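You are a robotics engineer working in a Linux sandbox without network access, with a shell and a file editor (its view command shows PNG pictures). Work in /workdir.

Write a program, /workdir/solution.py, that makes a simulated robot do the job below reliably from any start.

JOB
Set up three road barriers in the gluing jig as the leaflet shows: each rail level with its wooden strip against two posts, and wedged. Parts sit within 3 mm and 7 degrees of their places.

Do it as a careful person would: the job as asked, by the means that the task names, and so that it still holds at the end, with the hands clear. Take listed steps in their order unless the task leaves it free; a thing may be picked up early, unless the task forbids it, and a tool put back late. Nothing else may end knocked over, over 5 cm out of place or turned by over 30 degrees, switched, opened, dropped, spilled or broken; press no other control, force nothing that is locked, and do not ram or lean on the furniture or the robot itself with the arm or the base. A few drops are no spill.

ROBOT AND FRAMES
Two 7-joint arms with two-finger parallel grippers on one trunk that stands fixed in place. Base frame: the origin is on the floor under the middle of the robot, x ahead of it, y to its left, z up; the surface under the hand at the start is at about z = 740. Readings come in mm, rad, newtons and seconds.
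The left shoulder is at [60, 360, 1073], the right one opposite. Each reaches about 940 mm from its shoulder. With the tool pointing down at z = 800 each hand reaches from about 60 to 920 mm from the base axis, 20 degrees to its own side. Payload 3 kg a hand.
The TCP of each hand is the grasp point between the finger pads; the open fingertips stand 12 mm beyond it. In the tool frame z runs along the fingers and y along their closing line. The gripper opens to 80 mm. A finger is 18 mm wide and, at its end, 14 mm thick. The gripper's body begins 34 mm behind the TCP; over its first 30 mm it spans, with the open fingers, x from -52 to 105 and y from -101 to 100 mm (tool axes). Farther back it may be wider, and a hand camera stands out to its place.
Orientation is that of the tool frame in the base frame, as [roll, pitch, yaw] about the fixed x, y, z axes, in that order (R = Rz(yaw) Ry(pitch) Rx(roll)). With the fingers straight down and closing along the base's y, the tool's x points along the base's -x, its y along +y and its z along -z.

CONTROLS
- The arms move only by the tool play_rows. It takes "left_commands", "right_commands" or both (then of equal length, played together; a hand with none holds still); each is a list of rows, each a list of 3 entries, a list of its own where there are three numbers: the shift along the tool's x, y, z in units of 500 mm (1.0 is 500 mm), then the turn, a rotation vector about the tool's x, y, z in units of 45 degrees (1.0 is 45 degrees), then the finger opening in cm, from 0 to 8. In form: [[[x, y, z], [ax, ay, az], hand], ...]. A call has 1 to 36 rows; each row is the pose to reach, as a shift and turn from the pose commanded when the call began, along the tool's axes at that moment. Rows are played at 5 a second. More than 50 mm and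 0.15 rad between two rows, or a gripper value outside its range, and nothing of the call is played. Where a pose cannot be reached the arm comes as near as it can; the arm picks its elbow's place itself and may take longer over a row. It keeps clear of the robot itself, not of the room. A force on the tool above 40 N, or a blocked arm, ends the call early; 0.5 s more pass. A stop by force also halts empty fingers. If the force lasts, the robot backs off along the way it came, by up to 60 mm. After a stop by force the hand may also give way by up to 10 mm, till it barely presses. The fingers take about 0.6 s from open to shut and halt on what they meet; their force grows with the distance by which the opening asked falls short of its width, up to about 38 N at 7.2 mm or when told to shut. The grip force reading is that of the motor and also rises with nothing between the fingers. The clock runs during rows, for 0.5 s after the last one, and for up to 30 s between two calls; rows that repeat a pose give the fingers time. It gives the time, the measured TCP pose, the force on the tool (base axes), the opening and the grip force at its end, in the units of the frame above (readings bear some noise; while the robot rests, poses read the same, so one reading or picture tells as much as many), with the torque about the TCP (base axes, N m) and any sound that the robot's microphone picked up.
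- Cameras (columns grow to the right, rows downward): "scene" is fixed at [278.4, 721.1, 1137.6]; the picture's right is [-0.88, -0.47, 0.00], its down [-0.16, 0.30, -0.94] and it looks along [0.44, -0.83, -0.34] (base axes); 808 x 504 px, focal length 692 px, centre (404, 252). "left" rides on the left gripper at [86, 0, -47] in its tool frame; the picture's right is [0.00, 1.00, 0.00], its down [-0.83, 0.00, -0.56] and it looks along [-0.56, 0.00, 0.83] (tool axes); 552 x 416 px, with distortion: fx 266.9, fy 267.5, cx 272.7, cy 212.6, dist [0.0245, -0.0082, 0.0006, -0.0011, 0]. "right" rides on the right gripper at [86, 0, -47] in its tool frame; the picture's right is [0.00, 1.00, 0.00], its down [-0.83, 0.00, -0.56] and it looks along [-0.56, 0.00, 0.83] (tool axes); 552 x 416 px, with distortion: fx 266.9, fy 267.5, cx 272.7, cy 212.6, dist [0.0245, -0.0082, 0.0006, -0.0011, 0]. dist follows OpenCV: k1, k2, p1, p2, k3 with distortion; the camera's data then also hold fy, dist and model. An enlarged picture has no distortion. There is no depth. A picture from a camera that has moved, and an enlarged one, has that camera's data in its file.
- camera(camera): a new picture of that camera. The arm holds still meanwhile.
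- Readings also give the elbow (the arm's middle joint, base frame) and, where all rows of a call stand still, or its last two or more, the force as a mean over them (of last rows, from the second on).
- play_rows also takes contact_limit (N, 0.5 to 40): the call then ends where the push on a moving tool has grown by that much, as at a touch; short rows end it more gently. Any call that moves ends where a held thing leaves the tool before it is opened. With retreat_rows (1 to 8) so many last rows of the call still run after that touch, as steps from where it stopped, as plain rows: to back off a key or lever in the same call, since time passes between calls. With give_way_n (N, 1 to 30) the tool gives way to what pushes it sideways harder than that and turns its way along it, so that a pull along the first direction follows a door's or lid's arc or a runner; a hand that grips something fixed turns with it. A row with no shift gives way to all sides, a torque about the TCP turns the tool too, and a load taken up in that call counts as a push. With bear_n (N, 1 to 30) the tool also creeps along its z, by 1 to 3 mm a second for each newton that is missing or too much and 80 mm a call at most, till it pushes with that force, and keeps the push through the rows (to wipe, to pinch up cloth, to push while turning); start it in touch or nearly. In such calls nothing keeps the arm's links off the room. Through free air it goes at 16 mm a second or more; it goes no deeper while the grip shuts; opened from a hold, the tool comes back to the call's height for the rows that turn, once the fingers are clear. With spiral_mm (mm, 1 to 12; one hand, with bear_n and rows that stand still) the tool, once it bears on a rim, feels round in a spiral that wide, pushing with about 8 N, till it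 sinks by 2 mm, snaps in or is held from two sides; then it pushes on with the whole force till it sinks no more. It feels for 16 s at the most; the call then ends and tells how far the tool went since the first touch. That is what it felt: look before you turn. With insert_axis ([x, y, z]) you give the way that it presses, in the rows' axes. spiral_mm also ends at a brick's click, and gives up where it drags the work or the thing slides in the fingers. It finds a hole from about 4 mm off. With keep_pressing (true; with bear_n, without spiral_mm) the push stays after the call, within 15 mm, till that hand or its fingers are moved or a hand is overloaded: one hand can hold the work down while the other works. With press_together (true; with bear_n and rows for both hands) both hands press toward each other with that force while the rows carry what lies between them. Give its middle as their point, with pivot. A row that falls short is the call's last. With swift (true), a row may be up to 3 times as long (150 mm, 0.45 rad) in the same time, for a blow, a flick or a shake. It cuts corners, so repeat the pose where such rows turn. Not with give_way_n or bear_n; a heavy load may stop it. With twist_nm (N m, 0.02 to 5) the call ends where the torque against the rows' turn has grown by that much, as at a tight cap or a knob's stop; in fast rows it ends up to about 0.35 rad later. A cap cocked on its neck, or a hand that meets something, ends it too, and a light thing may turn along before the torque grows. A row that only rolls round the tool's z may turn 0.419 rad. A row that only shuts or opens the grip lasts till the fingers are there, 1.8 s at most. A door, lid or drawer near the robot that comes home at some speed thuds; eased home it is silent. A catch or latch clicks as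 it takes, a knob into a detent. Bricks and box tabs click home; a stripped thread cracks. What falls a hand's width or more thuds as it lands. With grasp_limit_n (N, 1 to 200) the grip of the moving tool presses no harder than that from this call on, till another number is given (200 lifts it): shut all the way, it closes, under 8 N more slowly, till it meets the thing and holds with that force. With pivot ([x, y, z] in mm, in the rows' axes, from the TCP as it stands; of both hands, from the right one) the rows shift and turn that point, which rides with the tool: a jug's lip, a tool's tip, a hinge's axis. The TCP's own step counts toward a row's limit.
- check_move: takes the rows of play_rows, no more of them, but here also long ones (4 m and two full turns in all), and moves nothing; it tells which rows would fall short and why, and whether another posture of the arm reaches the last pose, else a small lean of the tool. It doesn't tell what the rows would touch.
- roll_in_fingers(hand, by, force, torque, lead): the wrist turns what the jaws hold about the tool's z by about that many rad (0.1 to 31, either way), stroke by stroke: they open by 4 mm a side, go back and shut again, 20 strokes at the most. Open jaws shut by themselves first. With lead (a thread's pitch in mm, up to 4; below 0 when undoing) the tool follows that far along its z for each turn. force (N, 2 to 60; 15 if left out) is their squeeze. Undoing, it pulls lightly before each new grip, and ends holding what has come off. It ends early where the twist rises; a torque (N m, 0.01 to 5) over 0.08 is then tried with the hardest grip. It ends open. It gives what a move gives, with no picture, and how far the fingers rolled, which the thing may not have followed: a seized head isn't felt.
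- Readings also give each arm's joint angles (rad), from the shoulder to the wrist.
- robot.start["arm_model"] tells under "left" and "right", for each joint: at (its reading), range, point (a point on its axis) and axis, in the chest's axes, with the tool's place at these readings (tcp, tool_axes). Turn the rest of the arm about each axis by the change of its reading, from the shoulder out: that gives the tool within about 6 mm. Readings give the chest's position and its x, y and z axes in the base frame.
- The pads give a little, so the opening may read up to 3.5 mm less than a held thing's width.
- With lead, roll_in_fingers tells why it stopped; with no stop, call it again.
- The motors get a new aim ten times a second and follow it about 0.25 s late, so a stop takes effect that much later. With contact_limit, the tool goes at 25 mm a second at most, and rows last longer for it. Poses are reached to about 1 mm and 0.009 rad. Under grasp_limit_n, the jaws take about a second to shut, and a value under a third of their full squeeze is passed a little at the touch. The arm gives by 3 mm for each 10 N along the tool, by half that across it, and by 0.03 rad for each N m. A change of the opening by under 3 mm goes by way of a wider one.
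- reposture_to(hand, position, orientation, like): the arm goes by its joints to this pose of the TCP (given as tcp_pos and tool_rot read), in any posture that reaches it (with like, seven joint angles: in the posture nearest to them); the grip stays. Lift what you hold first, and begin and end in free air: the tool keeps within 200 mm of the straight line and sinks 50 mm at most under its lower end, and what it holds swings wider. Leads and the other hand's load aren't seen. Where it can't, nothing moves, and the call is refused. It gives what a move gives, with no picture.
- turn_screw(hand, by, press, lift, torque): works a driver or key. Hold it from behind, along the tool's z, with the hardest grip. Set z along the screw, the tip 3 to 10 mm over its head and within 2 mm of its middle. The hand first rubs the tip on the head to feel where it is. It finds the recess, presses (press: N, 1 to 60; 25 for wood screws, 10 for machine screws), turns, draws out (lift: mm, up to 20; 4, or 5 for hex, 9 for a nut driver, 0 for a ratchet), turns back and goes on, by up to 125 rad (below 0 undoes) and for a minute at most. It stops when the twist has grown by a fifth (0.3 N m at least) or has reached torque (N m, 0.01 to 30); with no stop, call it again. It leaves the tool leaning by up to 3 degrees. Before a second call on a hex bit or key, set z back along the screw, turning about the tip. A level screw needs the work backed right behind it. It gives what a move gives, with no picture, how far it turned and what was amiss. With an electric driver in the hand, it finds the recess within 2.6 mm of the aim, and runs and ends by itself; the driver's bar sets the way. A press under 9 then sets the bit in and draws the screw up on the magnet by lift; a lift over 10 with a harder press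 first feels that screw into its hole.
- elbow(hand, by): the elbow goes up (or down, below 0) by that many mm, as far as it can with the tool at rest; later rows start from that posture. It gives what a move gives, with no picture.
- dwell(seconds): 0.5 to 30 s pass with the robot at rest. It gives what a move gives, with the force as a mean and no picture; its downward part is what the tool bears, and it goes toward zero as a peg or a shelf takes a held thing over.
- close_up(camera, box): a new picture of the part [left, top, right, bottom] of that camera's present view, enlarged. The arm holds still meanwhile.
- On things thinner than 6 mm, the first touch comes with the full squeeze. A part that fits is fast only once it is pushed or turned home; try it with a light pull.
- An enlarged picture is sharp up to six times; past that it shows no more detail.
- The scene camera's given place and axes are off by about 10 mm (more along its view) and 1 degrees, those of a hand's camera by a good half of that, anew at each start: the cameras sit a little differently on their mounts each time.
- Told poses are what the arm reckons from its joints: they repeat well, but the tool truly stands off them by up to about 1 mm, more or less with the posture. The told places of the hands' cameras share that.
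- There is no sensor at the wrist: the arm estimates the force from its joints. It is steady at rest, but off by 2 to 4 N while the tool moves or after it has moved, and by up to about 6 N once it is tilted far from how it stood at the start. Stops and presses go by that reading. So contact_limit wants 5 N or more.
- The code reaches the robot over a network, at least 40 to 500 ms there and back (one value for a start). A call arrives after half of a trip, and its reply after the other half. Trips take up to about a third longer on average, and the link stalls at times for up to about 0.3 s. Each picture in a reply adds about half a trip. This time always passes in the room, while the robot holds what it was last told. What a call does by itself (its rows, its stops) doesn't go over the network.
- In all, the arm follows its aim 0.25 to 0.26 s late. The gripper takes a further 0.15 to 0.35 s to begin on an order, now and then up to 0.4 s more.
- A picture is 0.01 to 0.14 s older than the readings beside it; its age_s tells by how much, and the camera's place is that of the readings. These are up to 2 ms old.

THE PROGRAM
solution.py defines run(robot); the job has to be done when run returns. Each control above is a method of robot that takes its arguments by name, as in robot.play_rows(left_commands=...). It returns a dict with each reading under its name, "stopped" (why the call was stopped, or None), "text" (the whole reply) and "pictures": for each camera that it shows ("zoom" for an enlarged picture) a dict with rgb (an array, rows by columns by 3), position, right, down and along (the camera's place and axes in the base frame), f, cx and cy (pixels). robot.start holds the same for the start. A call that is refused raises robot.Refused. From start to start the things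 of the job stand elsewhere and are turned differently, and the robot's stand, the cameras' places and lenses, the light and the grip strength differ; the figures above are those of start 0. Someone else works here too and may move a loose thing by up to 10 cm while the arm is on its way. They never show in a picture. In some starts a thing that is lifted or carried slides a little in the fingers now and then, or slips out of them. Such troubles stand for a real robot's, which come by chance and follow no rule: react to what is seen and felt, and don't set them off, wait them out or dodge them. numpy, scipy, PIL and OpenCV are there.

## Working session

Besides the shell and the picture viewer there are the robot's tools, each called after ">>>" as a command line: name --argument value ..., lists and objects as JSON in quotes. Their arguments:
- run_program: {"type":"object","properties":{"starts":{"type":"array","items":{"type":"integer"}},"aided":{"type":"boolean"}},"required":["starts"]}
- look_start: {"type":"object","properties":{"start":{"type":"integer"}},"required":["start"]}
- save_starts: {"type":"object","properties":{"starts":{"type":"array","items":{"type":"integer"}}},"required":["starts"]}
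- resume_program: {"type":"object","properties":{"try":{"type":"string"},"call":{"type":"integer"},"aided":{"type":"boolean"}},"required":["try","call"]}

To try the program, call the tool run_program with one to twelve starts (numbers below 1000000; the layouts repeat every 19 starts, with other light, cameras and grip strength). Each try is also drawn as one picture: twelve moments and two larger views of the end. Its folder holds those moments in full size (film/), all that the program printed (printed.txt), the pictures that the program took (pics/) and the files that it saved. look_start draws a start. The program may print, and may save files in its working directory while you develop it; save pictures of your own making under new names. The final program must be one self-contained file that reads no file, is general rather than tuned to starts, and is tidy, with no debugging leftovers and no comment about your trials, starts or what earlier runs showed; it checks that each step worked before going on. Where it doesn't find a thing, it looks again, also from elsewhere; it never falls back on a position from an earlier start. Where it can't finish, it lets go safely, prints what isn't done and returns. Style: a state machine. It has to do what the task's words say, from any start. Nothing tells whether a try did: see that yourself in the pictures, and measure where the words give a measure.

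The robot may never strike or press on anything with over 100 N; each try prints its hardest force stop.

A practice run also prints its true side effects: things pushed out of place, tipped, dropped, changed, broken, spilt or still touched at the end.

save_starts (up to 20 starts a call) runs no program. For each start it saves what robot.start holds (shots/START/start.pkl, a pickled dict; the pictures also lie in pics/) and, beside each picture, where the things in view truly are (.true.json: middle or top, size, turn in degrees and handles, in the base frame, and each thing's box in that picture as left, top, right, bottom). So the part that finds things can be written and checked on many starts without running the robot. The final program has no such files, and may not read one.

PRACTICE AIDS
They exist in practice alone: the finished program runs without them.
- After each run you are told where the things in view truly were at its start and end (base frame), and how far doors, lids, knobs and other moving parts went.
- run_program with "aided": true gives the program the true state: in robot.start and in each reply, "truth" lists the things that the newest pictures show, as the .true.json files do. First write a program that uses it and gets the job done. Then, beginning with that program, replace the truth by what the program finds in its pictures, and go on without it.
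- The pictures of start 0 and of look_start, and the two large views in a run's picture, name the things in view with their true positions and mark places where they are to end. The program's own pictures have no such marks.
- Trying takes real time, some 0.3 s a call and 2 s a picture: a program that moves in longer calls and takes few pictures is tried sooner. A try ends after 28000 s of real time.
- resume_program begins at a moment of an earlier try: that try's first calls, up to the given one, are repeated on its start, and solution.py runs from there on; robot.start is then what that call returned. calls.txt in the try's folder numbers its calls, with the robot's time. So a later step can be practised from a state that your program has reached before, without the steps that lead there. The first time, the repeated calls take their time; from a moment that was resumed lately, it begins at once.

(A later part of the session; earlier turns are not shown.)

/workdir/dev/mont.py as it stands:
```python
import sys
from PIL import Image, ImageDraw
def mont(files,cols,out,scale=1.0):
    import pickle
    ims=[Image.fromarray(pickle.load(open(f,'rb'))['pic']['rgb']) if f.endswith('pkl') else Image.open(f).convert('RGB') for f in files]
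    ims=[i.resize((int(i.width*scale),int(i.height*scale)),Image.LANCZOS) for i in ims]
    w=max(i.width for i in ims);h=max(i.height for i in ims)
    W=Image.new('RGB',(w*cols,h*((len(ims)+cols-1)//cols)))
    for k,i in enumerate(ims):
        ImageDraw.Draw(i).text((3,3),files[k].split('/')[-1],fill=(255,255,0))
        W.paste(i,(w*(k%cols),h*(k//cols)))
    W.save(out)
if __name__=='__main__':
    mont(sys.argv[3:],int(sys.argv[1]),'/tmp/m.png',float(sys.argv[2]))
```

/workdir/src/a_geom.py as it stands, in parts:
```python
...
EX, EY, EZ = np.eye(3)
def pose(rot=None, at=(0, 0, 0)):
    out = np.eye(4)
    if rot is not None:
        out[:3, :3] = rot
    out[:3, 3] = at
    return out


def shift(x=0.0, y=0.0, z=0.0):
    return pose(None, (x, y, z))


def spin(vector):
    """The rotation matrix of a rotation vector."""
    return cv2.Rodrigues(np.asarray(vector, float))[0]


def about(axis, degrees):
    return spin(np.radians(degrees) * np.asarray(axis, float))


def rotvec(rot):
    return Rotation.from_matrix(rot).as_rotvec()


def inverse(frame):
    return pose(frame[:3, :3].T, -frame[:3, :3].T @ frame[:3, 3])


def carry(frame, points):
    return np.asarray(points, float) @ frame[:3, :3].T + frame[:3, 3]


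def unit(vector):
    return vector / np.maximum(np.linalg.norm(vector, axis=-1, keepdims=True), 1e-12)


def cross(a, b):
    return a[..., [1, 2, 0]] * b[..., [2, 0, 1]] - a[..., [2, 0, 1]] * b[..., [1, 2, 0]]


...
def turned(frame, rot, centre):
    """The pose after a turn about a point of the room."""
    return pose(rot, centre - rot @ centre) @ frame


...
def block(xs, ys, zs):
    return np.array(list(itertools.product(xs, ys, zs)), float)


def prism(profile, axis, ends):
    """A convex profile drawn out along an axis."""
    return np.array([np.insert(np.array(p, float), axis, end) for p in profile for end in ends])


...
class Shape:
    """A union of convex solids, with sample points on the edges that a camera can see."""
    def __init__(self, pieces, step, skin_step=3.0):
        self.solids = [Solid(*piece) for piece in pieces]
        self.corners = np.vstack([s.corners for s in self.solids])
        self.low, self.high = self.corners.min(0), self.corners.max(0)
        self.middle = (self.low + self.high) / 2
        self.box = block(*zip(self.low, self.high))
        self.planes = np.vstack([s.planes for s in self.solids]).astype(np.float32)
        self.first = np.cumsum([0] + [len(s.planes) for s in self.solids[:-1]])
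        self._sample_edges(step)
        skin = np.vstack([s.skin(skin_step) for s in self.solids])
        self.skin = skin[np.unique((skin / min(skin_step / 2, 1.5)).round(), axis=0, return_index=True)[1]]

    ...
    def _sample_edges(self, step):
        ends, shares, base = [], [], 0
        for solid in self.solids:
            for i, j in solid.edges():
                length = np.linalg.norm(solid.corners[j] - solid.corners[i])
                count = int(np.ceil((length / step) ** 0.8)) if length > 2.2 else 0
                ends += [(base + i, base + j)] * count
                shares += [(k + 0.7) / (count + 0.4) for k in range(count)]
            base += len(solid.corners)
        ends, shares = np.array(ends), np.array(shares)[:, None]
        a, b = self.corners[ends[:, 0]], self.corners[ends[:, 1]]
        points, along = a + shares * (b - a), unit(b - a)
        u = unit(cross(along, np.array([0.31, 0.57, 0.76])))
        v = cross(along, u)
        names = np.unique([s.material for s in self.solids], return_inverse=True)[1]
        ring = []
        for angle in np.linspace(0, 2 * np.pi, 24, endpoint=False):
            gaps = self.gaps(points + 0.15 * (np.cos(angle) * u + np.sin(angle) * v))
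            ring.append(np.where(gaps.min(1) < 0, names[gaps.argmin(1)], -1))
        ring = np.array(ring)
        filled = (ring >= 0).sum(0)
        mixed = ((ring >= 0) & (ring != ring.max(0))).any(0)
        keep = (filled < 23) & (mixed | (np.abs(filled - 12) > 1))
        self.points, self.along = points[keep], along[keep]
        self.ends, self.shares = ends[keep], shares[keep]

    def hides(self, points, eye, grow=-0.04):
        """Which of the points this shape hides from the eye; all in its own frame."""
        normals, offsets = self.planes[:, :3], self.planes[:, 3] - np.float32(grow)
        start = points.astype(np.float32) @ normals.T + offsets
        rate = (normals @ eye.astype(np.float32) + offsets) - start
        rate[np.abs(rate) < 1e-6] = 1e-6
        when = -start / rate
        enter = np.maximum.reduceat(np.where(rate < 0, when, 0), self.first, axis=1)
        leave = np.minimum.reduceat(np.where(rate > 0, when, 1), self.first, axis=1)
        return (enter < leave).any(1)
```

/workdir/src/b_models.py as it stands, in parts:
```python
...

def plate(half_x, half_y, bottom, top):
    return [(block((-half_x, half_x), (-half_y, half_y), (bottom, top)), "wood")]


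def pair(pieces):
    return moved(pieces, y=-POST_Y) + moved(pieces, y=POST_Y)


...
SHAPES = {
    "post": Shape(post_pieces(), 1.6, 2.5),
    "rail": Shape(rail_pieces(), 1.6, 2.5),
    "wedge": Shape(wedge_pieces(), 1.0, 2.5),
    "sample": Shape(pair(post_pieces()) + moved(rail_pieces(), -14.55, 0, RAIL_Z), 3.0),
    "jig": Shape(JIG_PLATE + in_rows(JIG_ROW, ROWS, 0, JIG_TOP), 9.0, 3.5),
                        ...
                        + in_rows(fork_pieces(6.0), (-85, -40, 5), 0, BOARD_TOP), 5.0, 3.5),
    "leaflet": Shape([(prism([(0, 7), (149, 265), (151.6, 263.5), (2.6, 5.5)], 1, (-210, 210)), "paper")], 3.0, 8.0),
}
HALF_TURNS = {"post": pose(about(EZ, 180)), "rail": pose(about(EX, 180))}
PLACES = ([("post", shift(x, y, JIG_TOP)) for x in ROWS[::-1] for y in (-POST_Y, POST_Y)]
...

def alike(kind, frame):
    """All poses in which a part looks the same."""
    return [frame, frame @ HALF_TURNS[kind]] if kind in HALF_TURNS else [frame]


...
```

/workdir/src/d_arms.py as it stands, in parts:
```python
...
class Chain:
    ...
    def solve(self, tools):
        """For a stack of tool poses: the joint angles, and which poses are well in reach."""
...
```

View /tmp/m.png

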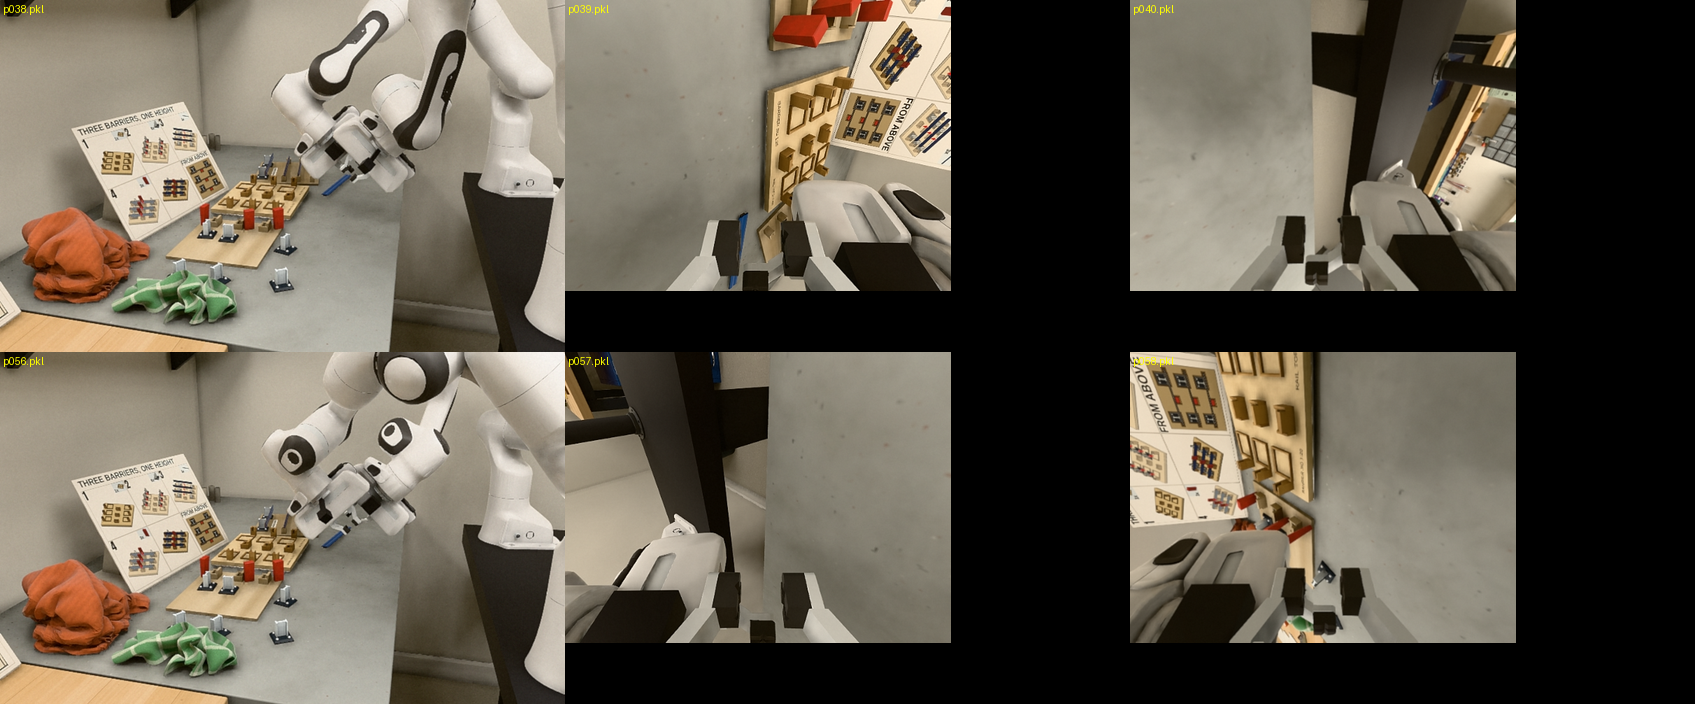

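```bash
cd /workdir && export OMP_NUM_THREADS=1
(python3 /tmp/f4.py 0 1 3 > /tmp/o1 & python3 /tmp/f4.py 4 7 8 > /tmp/o2; wait; cat /tmp/o1 /tmp/o2); python3 - <<'E'
import pickle,glob
exec(open('/workdir/src/a_geom.py').read())
np.set_printoptions(suppress=True,precision=2,linewidth=200)
NOM=pose(np.array([[0,1,0],[-.8269,0,-.56235],[-.56235,0,.8269]]).T,(85.65,0,-47.75))
for s in range(9):
    E={'left':[],'right':[]}
    for f in sorted(glob.glob(f'runs/006_start{s}/p*.pkl')):
        d=pickle.load(open(f,'rb')); p=d['pic']
        T=inverse(pose(d['pose'][1],d['pose'][0]))@pose(np.array([p['right'],p['down'],p['along']]).T,p['position'])@inverse(NOM)
        E[d['hand']].append(np.r_[T[:3,3],np.degrees(rotvec(T[:3,:3]))])
    print(s,*[np.unique(np.array(v).round(3),axis=0).mean(0) for v in E.values()])
print({k:v for k,v in p.items() if k!='rgb'})
E
rm -f /tmp/m.png; python3 dev/mont.py 3 1 runs/006_start{1,5}/p00{5,6,9}.pkl
```

```text
0 l n 4366 med 0.2  [  -0.4    -3.28    0.84   -0.48    0.17    0.38  740.7  -119.34  740.4     0.06] -0.24 [-0.7  -0.07 -5.24 12.46  9.49 14.4   9.64] n 327 med 0.066 
0 r n 4289 med 0.29  [   0.13    0.02   -8.32   -1.19   -0.52    0.72  740.94 -120.47  740.73   -0.  ] -0.51 [-1.95 -1.12 -5.33 11.9   9.39 14.21  9.74] n 330 med 0.054 
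1 l n 4421 med 0.151  [ -1.65  -0.83   5.01   0.03  -2.01  -0.19 740.36 -69.35 740.53   0.05] 0.07 [-1.75  0.12 -5.12 12.69  9.67 14.56  9.59] n 316 med 0.058 
1 r n 4485 med 0.203  [ -1.92  -4.18  -7.72  -1.37   0.65  -0.53 740.68 -70.78 740.63  -0.06] -0.03 [-1.38 -0.22 -5.03 12.49  9.6  14.41  9.73] n 329 med 0.048 
3 l n 4160 med 0.308  [  0.66  -1.26  -0.95   1.17   0.59   0.52 649.41 -66.72 738.98  -4.  ] -0.48 [-1.54 -1.18 -4.79 11.36  9.56 14.48  9.66] n 322 med 0.055 
3 r n 4354 med 0.266  [  1.45   4.87  -6.09  -0.21   0.7   -1.61 649.13 -65.87 740.75  -4.28] -0.01 [-0.77  0.61 -4.66 12.31  9.32 14.13  9.74] n 289 med 0.071 
4 l n 4458 med 0.26  [  3.74  -1.59  -7.09   0.81  -0.52   0.1  639.92 -70.09 741.11  -0.15] -0.32 [-0.73  0.89 -5.52 11.77  9.43 14.41  9.75] n 318 med 0.075 
4 r n 4448 med 0.196  [  4.34   0.29   2.75   0.22   2.24  -1.   640.15 -68.89 740.58  -0.02] -0.16 [-1.52  0.18 -5.23 12.26  9.47 14.4   9.8 ] n 338 med 0.059 
7 l n 4477 med 0.173  [  0.61  -0.53  15.94   0.02   0.08  -0.01 640.25 -69.79 739.35   0.11] -0.21 [-0.59 -0.12 -4.48 12.07  9.44 14.32  9.5 ] n 267 med 0.071 
7 r n 4577 med 0.194  [ -1.61   0.33 -10.61   0.    -1.07   1.71 639.61 -69.1  738.87   0.02] -0.09 [-0.78  0.06 -3.7  13.26  9.45 14.29  9.83] n 287 med 0.044 
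8 l n 3019 med 0.689  [ -1.8   -6.17   4.74  -4.68   1.16   4.28 640.17 -70.49 739.47  -0.12] 1.25 [-1.02 -0.75 -5.5  12.68  9.2  14.78  8.37] n 125 med 0.09 
8 r n 4520 med 0.171  [ -1.24  -1.57   6.35   0.42  -1.38  -1.64 640.41 -69.31 741.01   0.02] 0.05 [-1.28 -0.05 -5.85 11.6   9.41 14.22  9.77] n 290 med 0.073 
0 [ 0.15  0.01 -0.21  0.13  0.04  0.08] [ 0.77 -0.07  0.31 -0.03  0.   -0.04]
1 [ 0.42  0.09 -0.11  0.03 -0.16 -0.01] [-0.39  0.02  0.03  0.02 -0.09 -0.14]
2 [ 0.28  0.27  0.12  0.08 -0.12  0.09] [-0.03 -0.64 -0.06  0.04 -0.08 -0.1 ]
3 [ 0.19 -0.24 -0.09 -0.03 -0.06  0.09] [ 0.28  0.6   0.   -0.06 -0.07 -0.01]
4 [ 0.27 -0.06  0.24 -0.09 -0.04 -0.  ] [-0.09  0.45 -0.28 -0.12 -0.08 -0.02]
5 [ 0.26  0.19  0.11 -0.04 -0.07  0.04] [ 0.37  0.54 -0.29 -0.12 -0.08 -0.1 ]
6 [-0.06  0.33 -0.18  0.04 -0.13 -0.04] [ 0.75  0.01  0.1   0.05 -0.09 -0.17]
7 [ 0.4  -0.24  0.05  0.08  0.04 -0.  ] [-0.27  0.41  0.24 -0.07  0.03 -0.04]
8 [ 0.41 -0.01  0.6   0.01 -0.    0.09] [-0.4   0.41 -0.01 -0.1   0.03 -0.03]
{'position': array([419.3,  -6.1, 978.5]), 'right': array([0.5 , 0.87, 0.  ]), 'down': array([ 0.62, -0.36,  0.7 ]), 'along': array([ 0.61, -0.35, -0.72]), 'f': 491.8, 'cx': 189.6, 'cy': 193.4, 'age_s': 0.046}
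```

View /tmp/m.png

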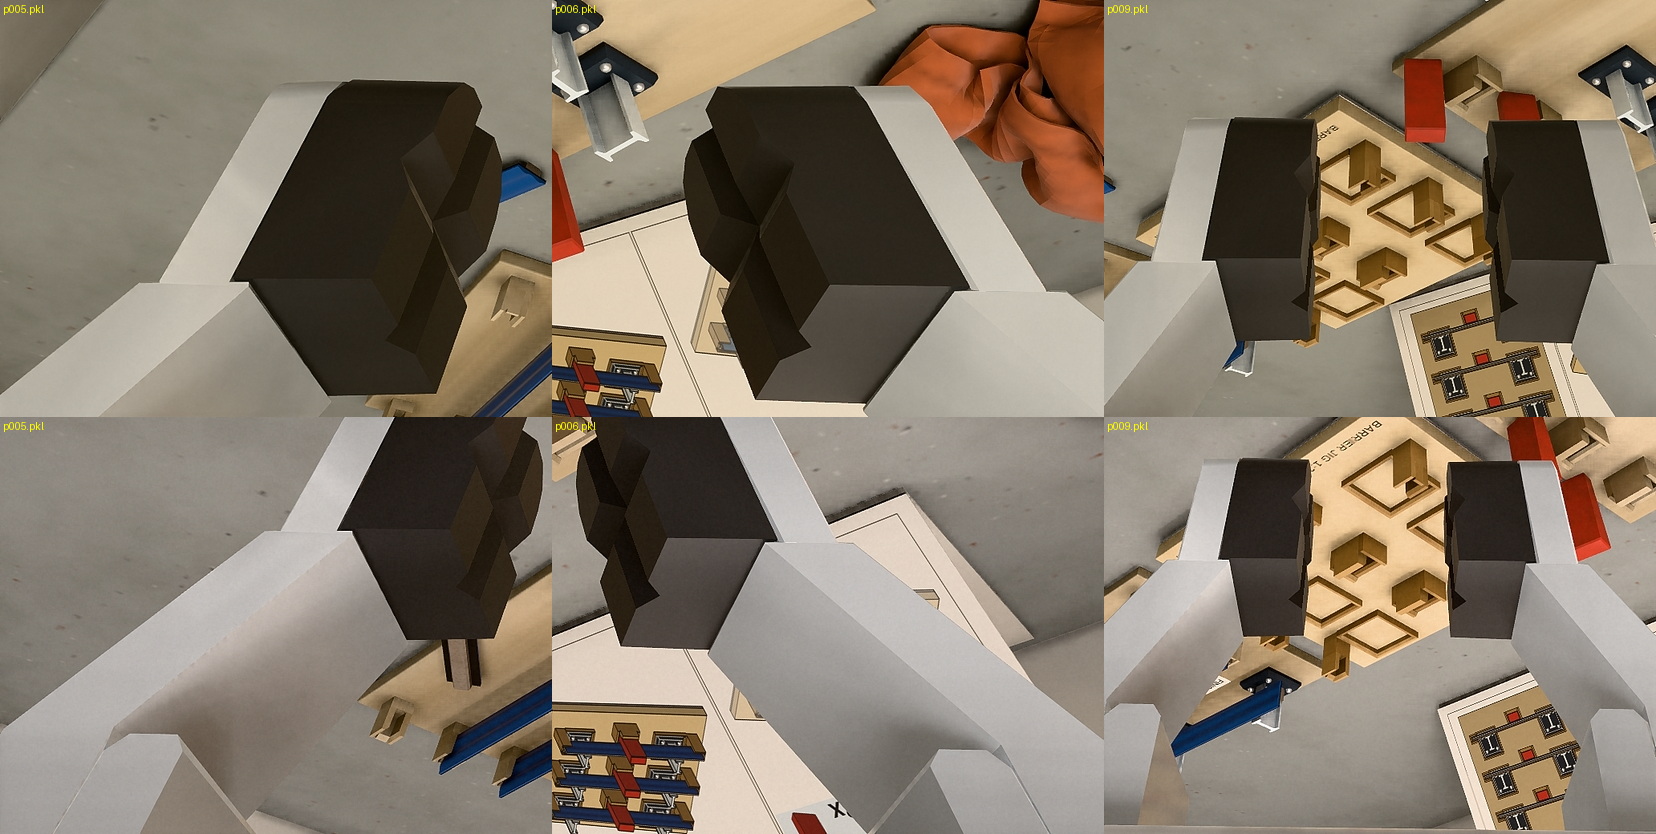

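```bash
cd /workdir && export OMP_NUM_THREADS=1 && python3 - <<'E'
import re
s=open('src/a_geom.py').read()
i=s.index('    def hides(')
s=s[:i]+'''    def _spans(self, points, eye, grow):
        """Where the rays from the eye enter and leave each solid; 1 is at the point."""
        normals, offsets = self.planes[:, :3], self.planes[:, 3] - np.float32(grow)
        start = normals @ eye.astype(np.float32) + offsets
        rate = (points - eye).astype(np.float32) @ normals.T
        rate[np.abs(rate) < 1e-6] = 1e-6
        when = -start / rate
        return (np.maximum.reduceat(np.where(rate < 0, when, 0), self.first, axis=1),
                np.minimum.reduceat(np.where(rate > 0, when, 9), self.first, axis=1))

    def hides(self, points, eye, grow=-0.04):
        """Which of the points this shape hides from the eye; all in its own frame."""
        enter, leave = self._spans(points, eye, grow)
        return (enter < np.minimum(leave, 1)).any(1)

    def shows(self, points, eye):
        """The material that the eye sees in the direction of each point, or an empty name."""
        enter, leave = self._spans(points, eye, 0.0)
        enter[enter >= leave] = 9
        return np.where(enter.min(1) < 9, self.materials[enter.argmin(1)], "")


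'''
s=s.replace("        self.corners = np.vstack([s.corners for s in self.solids])\n","        self.materials = np.array([s.material for s in self.solids])\n        self.corners = np.vstack([s.corners for s in self.solids])\n")
s=s.replace("names = np.unique([s.material for s in self.solids], return_inverse=True)[1]","names = np.unique(self.materials, return_inverse=True)[1]")
s=s.replace("        self.box = block(*zip(self.low, self.high))\n","        self.radius = np.linalg.norm(self.high - self.middle)\n        self.box = block(*zip(self.low, self.high))\n")
open('src/a_geom.py','w').write(s)
s=open('src/b_models.py').read()
s=s.replace('''def plate(half_x''','''def jaw_pieces():
    """The fingertips of the fully open gripper as its own camera sees them, in the tool frame."""
    profile = [(8.6, -5.1), (8.6, 9.2), (7.7, 11.3), (5.6, 12.2), (-7.8, 12.2), (-10.8, 9.2), (-10.8, -5.1)]
    return [(prism(profile, 1, (side * inner, side * outer)), material) for side in (-1, 1)
            for inner, outer, material in ((40.8, 49.5, "dark"), (49.5, 54.35, "grey"))]


def plate(half_x''')
s=s.replace('''1, (-210, 210)), "paper")], 3.0, 8.0),
''','''1, (-210, 210)), "paper")], 3.0, 8.0),
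    "jaws": Shape(jaw_pieces(), 1.0, 20.0),
''')
s=s.replace('''def alike(kind''','''class Thing:
    """A shape at a pose."""

    def __init__(self, kind, frame, shape=None):
        self.kind, self.frame, self.shape = kind, frame, shape or SHAPES[kind]
        self.views = []

    @property
    def middle(self):
        return carry(self.frame, self.shape.middle)

    @property
    def box(self):
        return carry(self.frame, self.shape.box)

    @property
    def skin(self):
        return carry(self.frame, self.shape.skin)

    @property
    def bottom(self):
        return carry(self.frame, self.shape.corners)[:, 2].min()

    def at(self, frame):
        return Thing(self.kind, frame, self.shape)

    def gaps(self, points):
        return self.shape.gaps(carry(inverse(self.frame), points)).min(1)

    def hides(self, points, eye, grow):
        rays = unit(points - eye)
        near = np.linalg.norm(cross(rays, self.middle - eye), axis=1) < self.shape.radius + grow
        if near.any():
            back = inverse(self.frame)
            near[near] = self.shape.hides(carry(back, points[near]), carry(back, eye), grow)
        return near


def alike(kind''')
open('src/b_models.py','w').write(s)
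E
cat > src/c_vision.py <<'E'
# ---------------------------------------------------------------- pictures

COLOURS = ("red", "blue", "dark", "wood", "paper")
FREE, LEVEL, FLAT, UNTURNED = np.array([[0.02] * 3 + [5.0] * 3, [0.02] * 3 + [1e9, 1e9, 5.0],
                                        [0.02, 0.02, 1e5, 1e9, 1e9, 5.0], [0.02] * 3 + [1e9] * 3])


def ramp(values, zero, one):
    return np.clip((values - zero) / (one - zero), 0, 1)


def camera_pose(picture):
    u, _, v = np.linalg.svd(np.array([picture["right"], picture["down"], picture["along"]]).T)
    return pose(u @ v, picture["position"])


def colour_cast(rgb):
    """The tint of the grey bench in a picture."""
    pixels = cv2.blur(rgb, (5, 5))[::4, ::4].reshape(-1, 3) + 1.0
    tints = (pixels / pixels.mean(1, keepdims=True))[pixels.mean(1) > 60]
    cast = np.ones(3)
    for width in (0.25, 0.1, 0.05):
        near = np.abs(tints - cast).max(1) < width
        cast = np.median(tints[near], axis=0) if near.any() else cast
    return cast


class View:
    """An undistorted picture with its camera's pose and the parts of the robot that were in the way."""

    def __init__(self, picture, hand, mount, cast, blockers):
        self.hand, self.cast, self.blockers = hand, cast, blockers
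        self.rgb, self.f = np.asarray(picture["rgb"], np.uint8), float(picture["f"])
        self.centre = np.array([picture["cx"], picture["cy"]]) - 0.5
        if "dist" in picture:
            plain, lens = (np.array([[self.f, 0, self.centre[0]], [0, f, self.centre[1]], [0, 0, 1]])
                           for f in (self.f, picture["fy"]))
            maps = cv2.initUndistortRectifyMap(lens, np.array(picture["dist"], float), None, plain,
                                               self.rgb.shape[1::-1], cv2.CV_32FC1)
            self.rgb = cv2.remap(self.rgb, *maps, cv2.INTER_LINEAR, borderMode=cv2.BORDER_REPLICATE)
        self.size = np.array(self.rgb.shape[1::-1])
        self.told = camera_pose(picture)
        self.frame = self.told @ mount
        self.tone = cv2.GaussianBlur(16 * np.sqrt(self.rgb + np.float32(8)), (0, 0), 0.8)
        self._colours, self._layers = None, {}

    @property
    def eye(self):
        return self.frame[:3, 3]

    def project(self, points):
        seen = (points - self.eye) @ self.frame[:3, :3]
        return self.centre + self.f * seen[..., :2] / np.maximum(seen[..., 2:], 1e-3)

    def scale(self, points):
        """Pixels for each mm at these points."""
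        return self.f / np.maximum((points - self.eye) @ self.frame[:3, 2], 20.0)

    def covers(self, pixels, border=3):
        return ((pixels > border) & (pixels < self.size - 1 - border)).all(-1)

    def ground(self, pixels, height):
        """Where the rays through these pixels come down to a height."""
        flat = (np.asarray(pixels, float) - self.centre) / self.f
        rays = flat @ self.frame[:3, :2].T + self.frame[:3, 2]
        return self.eye + rays * (height - self.eye[2]) / np.minimum(rays[..., 2:], -0.05)

    def read(self, image, points):
        """The image's values at a two-dimensional array of points of the room."""
        return cv2.remap(image, self.project(points).astype(np.float32), None, cv2.INTER_LINEAR,
                         borderMode=cv2.BORDER_REPLICATE)

    def open_to(self, points, others=()):
        """Which points lie in the picture with nothing known in front of them."""
        clear = self.covers(self.project(points))
        for things, grow in ((self.blockers, 0.8), (others, -0.4)):
            for thing in things:
                if clear.any():
                    clear[clear] = ~thing.hides(points[clear], self.eye, grow)
        return clear

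    @property
    def colours(self):
        """For each material, how much each pixel looks like it, from 0 to 255."""
        if self._colours is None:
            r, g, b = cv2.split(cv2.GaussianBlur(self.rgb / self.cast.astype(np.float32), (0, 0), 0.8))
            light, warmth = np.percentile(g[::4, ::4], 70), (r - b) / (r + b + 40)
            redness, yellowness = (r - g) / (r + g + 30), (g - b) / (r + 10)
            masks = {
                "red": ramp(redness, 0.28, 0.4) * ramp(yellowness, 0.16, 0.11),
                "blue": ramp((b - r) / (b + r + 50), 0.14, 0.24),
                "dark": ramp(np.maximum(r, b) / light, 0.68, 0.42) * ramp(np.abs(warmth), 0.34, 0.22),
                "wood": ramp(warmth, 0.08, 0.13) * ramp(redness, 0.3, 0.22) * ramp(redness, -0.02, 0.0),
                "paper": ramp(g / light, 0.85, 1.1) * ramp(warmth, 0.0, 0.02) * ramp(warmth, 0.13, 0.09),
                "cloth": np.maximum(ramp(redness, 0.22, 0.3), ramp((g - np.maximum(r, b)) / (g + 20), 0.04, 0.1)),
            }
            self._colours = {name: (255 * mask).astype(np.uint8) for name, mask in masks.items()}
        return self._colours

    def layers(self, shrink):
        """A smaller stack of images: edges in eight directions, then the materials' colours."""
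        if shrink not in self._layers:
            size = tuple(int(n) for n in np.round(self.size / shrink))
            tone = cv2.resize(self.tone, size, interpolation=cv2.INTER_AREA)
            dx, dy = (cv2.Sobel(tone, -1, *order, scale=0.125) for order in ((1, 0), (0, 1)))
            cos, sin = (dx * dx - dy * dy).sum(2), 2 * (dx * dy).sum(2)
            power = np.hypot(cos, sin) + 1e-6
            edges = [np.maximum((cos * np.cos(angle) + sin * np.sin(angle)) / power, 0) ** 3 * power / (power + 50)
                     for angle in np.arange(8, dtype=np.float32) * np.float32(np.pi / 4)]
            edges = [cv2.blur(cv2.dilate(edge, np.ones((3, 3))), (3, 3)) for edge in edges]
            colours = [cv2.resize(self.colours[name], size, interpolation=cv2.INTER_AREA) / np.float32(255)
                       for name in COLOURS]
            stack = np.array(edges + colours, np.float32)
            stack[:, cv2.resize(self.outline(self.blockers), size) > 0] = 0.25
            stack[:, [0, -1]] = stack[:, :, [0, -1]] = 0.25
            self._layers = {shrink: stack}
        return self._layers[shrink]

    def outline(self, things, grow=1):
        """A mask of the pixels that these things cover."""
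        mask = np.zeros(self.rgb.shape[:2], np.uint8)
        for thing in things:
            for solid in thing.shape.solids:
                corners = carry(thing.frame, solid.corners)
                if ((corners - self.eye) @ self.frame[:3, 2]).min() > 5:
                    cv2.fillConvexPoly(mask, cv2.convexHull(self.project(corners).round().astype(np.int32)), 1)
        return cv2.dilate(mask, np.ones((2 * grow + 1, 2 * grow + 1), np.uint8))


class Edges:
    """The points on a thing's edges that face a camera, and the material that shows to either side."""

    def __init__(self, thing, view, gap, most=10000):
        shape, eye = thing.shape, carry(inverse(thing.frame), view.eye)
        chosen = np.argsort(np.arange(len(shape.points)) * 0.618034 % 1)[:most]
        points, along = shape.points[chosen], shape.along[chosen]
        across = cross(along, unit(points - eye))
        facing = (np.linalg.norm(across, axis=1) > 0.25) & ~shape.hides(points, eye)
        points, along, across = points[facing], along[facing], unit(across[facing])
        self.sides = np.stack([shape.shows(points + way * gap * across, eye) for way in (-1, 1)], axis=1)
        self.points = carry(thing.frame, points)
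        self.along, self.across = along @ thing.frame[:3, :3].T, across @ thing.frame[:3, :3].T
        self.view, self.gap = view, gap
        self.colours = [name for name in COLOURS if name in shape.materials]

    def keep(self, chosen):
        self.points, self.along, self.across, self.sides = (
            values[chosen] for values in (self.points, self.along, self.across, self.sides))

    @property
    def probes(self):
        return self.points[:, None] + self.gap * np.array([[-1], [1]]) * self.across[:, None]

    @property
    def weights(self):
        return np.where(self.sides[:, 0] != self.sides[:, 1], 1.0, 0.4)

    def search(self, reach):
        """How far across each edge the picture's best matching edge lies, in mm, and its strength."""
        view, pixel = self.view, 1 / self.view.scale(self.points)[:, None]
        half = int(max(3, reach / np.median(pixel)))
        steps = np.arange(-half - 2, half + 3)
        lines = self.points[:, None] + (steps * pixel)[..., None] * self.across[:, None]
        tone = sum(view.read(view.tone, lines + (way * pixel * self.along)[:, None]) for way in (-2, 0, 2)) / 3
        slope = np.linalg.norm(tone[:, 2:] - tone[:, :-2], axis=2) / 2
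        before, here, after = slope[:, :-2], slope[:, 1:-1], slope[:, 2:]
        merit = (here >= before) * (here > after) * here / (here + 8) * np.exp(-(steps[2:-2] / half) ** 2)
        for name in self.colours:
            way = np.diff((self.sides == name).astype(int), axis=1)
            share = view.read(view.colours[name], lines) / 255
            merit = merit * np.where(way != 0, 0.3 + np.maximum(way * (share[:, 4:] - share[:, :-4]), -0.25), 1)
        best = np.arange(len(merit)), merit.argmax(1)
        nudge = (before[best] - after[best]) / np.minimum(2 * (before[best] - 2 * here[best] + after[best]), -1e-6)
        return (steps[2:-2][best[1]] + np.clip(nudge, -0.5, 0.5)) * pixel[:, 0], here[best] * (merit[best] > 0)


def measure(thing, view, reach, others=()):
    """Edge points in the thing's frame, the normals of the planes in which the camera sees them, and weights."""
    edges = Edges(thing, view, 1.2 / view.scale(thing.middle))
    edges.keep(view.open_to(edges.points, others))
    if len(edges.points) < 5:
        return np.zeros((0, 3)), np.zeros((0, 3)), np.zeros(0)
    offsets, strengths = edges.search(reach)
    normals = unit(cross(edges.along, edges.points + offsets[:, None] * edges.across - view.eye))
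    return carry(inverse(thing.frame), edges.points), normals, edges.weights * ramp(strengths, 2.0, 6.0)


def fit(thing, views, reaches, hold=FREE, others=()):
    """The thing, moved so that its edges lie on those in the views; hold ties it to its present pose."""
    first, frame = thing, thing.frame
    for reach in reaches:
        parts = []
        for view in views:
            points, normals, weights = measure(thing.at(frame), view, reach, others)
            blur = np.hypot(0.12, 0.45 / view.scale(carry(frame, points)))
            parts.append((points, normals, normals @ view.eye, weights * (0.2 / blur) ** 2, blur))
        points, normals, offsets, weights, blur = (np.concatenate(values) for values in zip(*parts))
        for width in (1.0, 0.5, 0.25, 0.15):
            placed, middle = carry(frame, points), carry(frame, thing.shape.middle)
            errors = (placed * normals).sum(1) - offsets
            trust = weights / (1 + (errors / np.maximum(width * reach, blur)) ** 2)
            slopes = np.hstack([normals, cross(placed - middle, normals)])
            gone = np.r_[middle - first.middle, rotvec(frame[:3, :3] @ first.frame[:3, :3].T)]
            step = np.linalg.solve((slopes.T * trust) @ slopes + np.diag(hold + 10 * FREE),
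                                   -(slopes.T * trust) @ errors - hold * gone)
            frame = shift(*step[:3]) @ turned(frame, spin(step[3:]), middle)
    return thing.at(frame)


def judge(thing, views, others=()):
    """How well the views bear a thing out (0 to 1), and the largest share of it that one of them shows."""
    merits, shares = [], []
    for view in views:
        pixel = 1 / view.scale(thing.middle)
        edges = Edges(thing, view, max(0.6, 1.5 * pixel))
        clear = view.open_to(edges.points, others)
        if clear.sum() < 10:
            continue
        edges.keep(clear)
        offsets, strengths = edges.search(1.2)
        found = ramp(strengths, 1.5, 4.0) * np.exp(-(offsets / (0.35 + pixel)) ** 2)
        looks = np.concatenate([view.read(view.colours[name], edges.probes)[edges.sides == name] / 255
                                for name in edges.colours] + [[0.5]])
        merits.append(np.average(found, weights=edges.weights) * ramp(looks.mean(), 0.0, 0.65))
        shares.append(clear.mean())
    return (np.average(merits, weights=shares), max(shares)) if shares else (0.0, 0.0)


def sweep(kind, views, turns, spots, slack, resting=False, count=4):
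    """Tries a shape in every turn with its middle at (or, resting, above) every spot; gives the best matches."""
    shape, found = SHAPES[kind], []
    centre = spots.mean(0)
    for turn in turns:
        lift = -EZ * ((shape.corners - shape.middle) @ turn[2]).min() * resting
        thing, merit = Thing(kind, pose(turn, centre + lift - turn @ shape.middle)), 0
        for view in views:
            stack = view.layers(max(1.0, round(2 * slack * float(view.scale(centre)) / 1.5) / 2))
            edges = Edges(thing, view, slack, 220)
            run = view.project(edges.points + 0.1 * edges.along) - view.project(edges.points)
            layers = [np.round(np.arctan2(run[:, 0], -run[:, 1]) / (np.pi / 8)).astype(int) % 8]
            points, weights = [edges.points], [edges.weights / max(edges.weights.sum(), 1)]
            own = max(np.isin(edges.sides, edges.colours).sum(), 1)
            for name in edges.colours:
                inside = (edges.sides == name).ravel()
                points.append(edges.probes.reshape(-1, 3))
                layers.append(np.full(len(inside), 8 + COLOURS.index(name)))
                weights.append(np.where(inside, 1, -0.5 * inside.sum() / max((~inside).sum(), 1)) / own)
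            merit = merit + read_layers(view, stack, np.vstack(points), np.concatenate(layers),
                                        spots - centre) @ np.concatenate(weights).astype(np.float32)
        found.append((merit.max(), thing.at(shift(*spots[merit.argmax()] - centre) @ thing.frame)))
    return [thing for _, thing in sorted(found, key=lambda pair: -pair[0])[:count]]


def read_layers(view, stack, points, layers, moves):
    """For each move of the points, what each point's own layer holds where the point is seen."""
    size = np.array(stack.shape[:0:-1])
    zoom = size / view.size
    lens = np.vstack([np.c_[np.diag(view.f * zoom), (view.centre + 0.5) * zoom], EZ]) @ view.frame[:3, :3].T
    own, moved_by = (lens @ (points - view.eye).T).astype(np.float32), (lens @ moves.T).astype(np.float32)
    seen = own[:, None] + moved_by[:, :, None]
    depth = np.maximum(seen[2], 1)
    column, row = (np.clip(seen[k] / depth, 0, size[k] - 1).astype(np.int32) for k in (0, 1))
    return stack.ravel()[(layers.astype(np.int32) * np.int32(size[1]) + row) * np.int32(size[0]) + column]


def grid(centre, reach, step, axes=np.eye(3)):
    """Spots around a centre, as far as the reach along each axis."""
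    return centre + block(*(step * np.arange(-(r // step), r // step + 1) for r in reach)) @ axes


def yaws(rests, angles):
    return [about(EZ, angle) @ rest for rest in rests for angle in angles]


def best_fit(guesses, views, reaches, hold=FREE, others=()):
    """Fits each guess; gives the best result and its merit."""
    fitted = [fit(guess, views, reaches, hold, others) for guess in guesses]
    return max(((thing, judge(thing, views, others)[0]) for thing in fitted), key=lambda pair: pair[1])


E
cat > dev/lib.py <<'E'
import sys,glob,pickle,time,os
exec(compile(''.join(open(f).read() for f in sorted(glob.glob('/workdir/src/*.py'))),'/workdir/dev/all.py','exec'))
open('/workdir/dev/all.py','w').write(''.join(open(f).read() for f in sorted(glob.glob('/workdir/src/*.py'))))
np.set_printoptions(suppress=True,precision=2,linewidth=200)
_dense={}
def draw(v,things,txt='',col=(0,255,255)):
    im=v.rgb.copy()
    for t in things:
        if id(t.shape) not in _dense: _dense[id(t.shape)]=Shape([(s.corners,s.material) for s in t.shape.solids],.3 if t.shape.radius<120 else 1.5,30)
        sh=_dense[id(t.shape)]
        p=sh.points[~sh.hides(sh.points,carry(inverse(t.frame),v.eye))]
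        uv=v.project(carry(t.frame,p)); uv=uv[v.covers(uv,1)].round().astype(int)
        im[uv[:,1],uv[:,0]]=col
    cv2.putText(im,txt,(3,14),0,.5,(255,255,0))
    return im
def show(ims,cols=3,scale=1,out='/tmp/m.png'):
    ims=[cv2.resize(i if i.ndim==3 else np.dstack([i]*3),(int(552*scale),int(416*scale)),interpolation=cv2.INTER_AREA) for i in ims]
    while len(ims)%cols: ims.append(ims[0]*0)
    cv2.imwrite(out,np.vstack([np.hstack(ims[i:i+cols]) for i in range(0,len(ims),cols)])[...,::-1])
E
cat > /tmp/c1.py <<'E'
exec(open('/workdir/dev/lib.py').read())
ims=[]
for s,h in((0,'left'),(2,'right'),(3,'left'),(4,'left'),(5,'right'),(6,'left'),(7,'right'),(8,'left')):
    D=[d for f in sorted(glob.glob(f'runs/006_start{s}/p*.pkl')) for d in[pickle.load(open(f,'rb'))] if d['hand']==h and 'dist' in d['pic']]
    d=D[1+(s%4==0)]; v=View(d['pic'],h,np.eye(4),colour_cast(d['pic']['rgb']),[])
    print(s,[colour_cast(d['pic']['rgb']) for d in D])
    c=v.colours; im=sum(c[k][...,None]/255*np.array(col) for k,col in dict(red=(255,0,0),blue=(0,60,255),dark=(255,255,255),wood=(130,100,0),paper=(120,0,120),cloth=(0,150,0)).items())
    ims+=[v.rgb,np.clip(im,0,255).astype(np.uint8)]
show(ims,4,.75)
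E
rm -f /tmp/m.png; python3 /tmp/c1.py
```

```text
0 [array([1.06, 1.  , 0.94]), array([1.06, 1.  , 0.94]), array([1.06, 1.  , 0.94])]
2 [array([0.98, 1.02, 1.  ]), array([0.98, 1.02, 1.  ]), array([0.98, 1.02, 1.01])]
3 [array([1.05, 1.03, 0.92]), array([1.05, 1.02, 0.92]), array([1.06, 1.03, 0.91])]
4 [array([1.03, 1.02, 0.96]), array([1.03, 1.01, 0.95]), array([1.03, 1.01, 0.95])]
5 [array([1.07, 1.01, 0.92]), array([1.07, 1.01, 0.92]), array([1.07, 1.01, 0.93])]
6 [array([1.05, 1.02, 0.93]), array([1.05, 1.02, 0.93]), array([1.05, 1.02, 0.92])]
7 [array([1.03, 1.03, 0.94]), array([1.03, 1.03, 0.93]), array([1.03, 1.03, 0.94])]
8 [array([1.05, 1.02, 0.94]), array([1.05, 1.02, 0.94]), array([1.06, 1.02, 0.93])]
```

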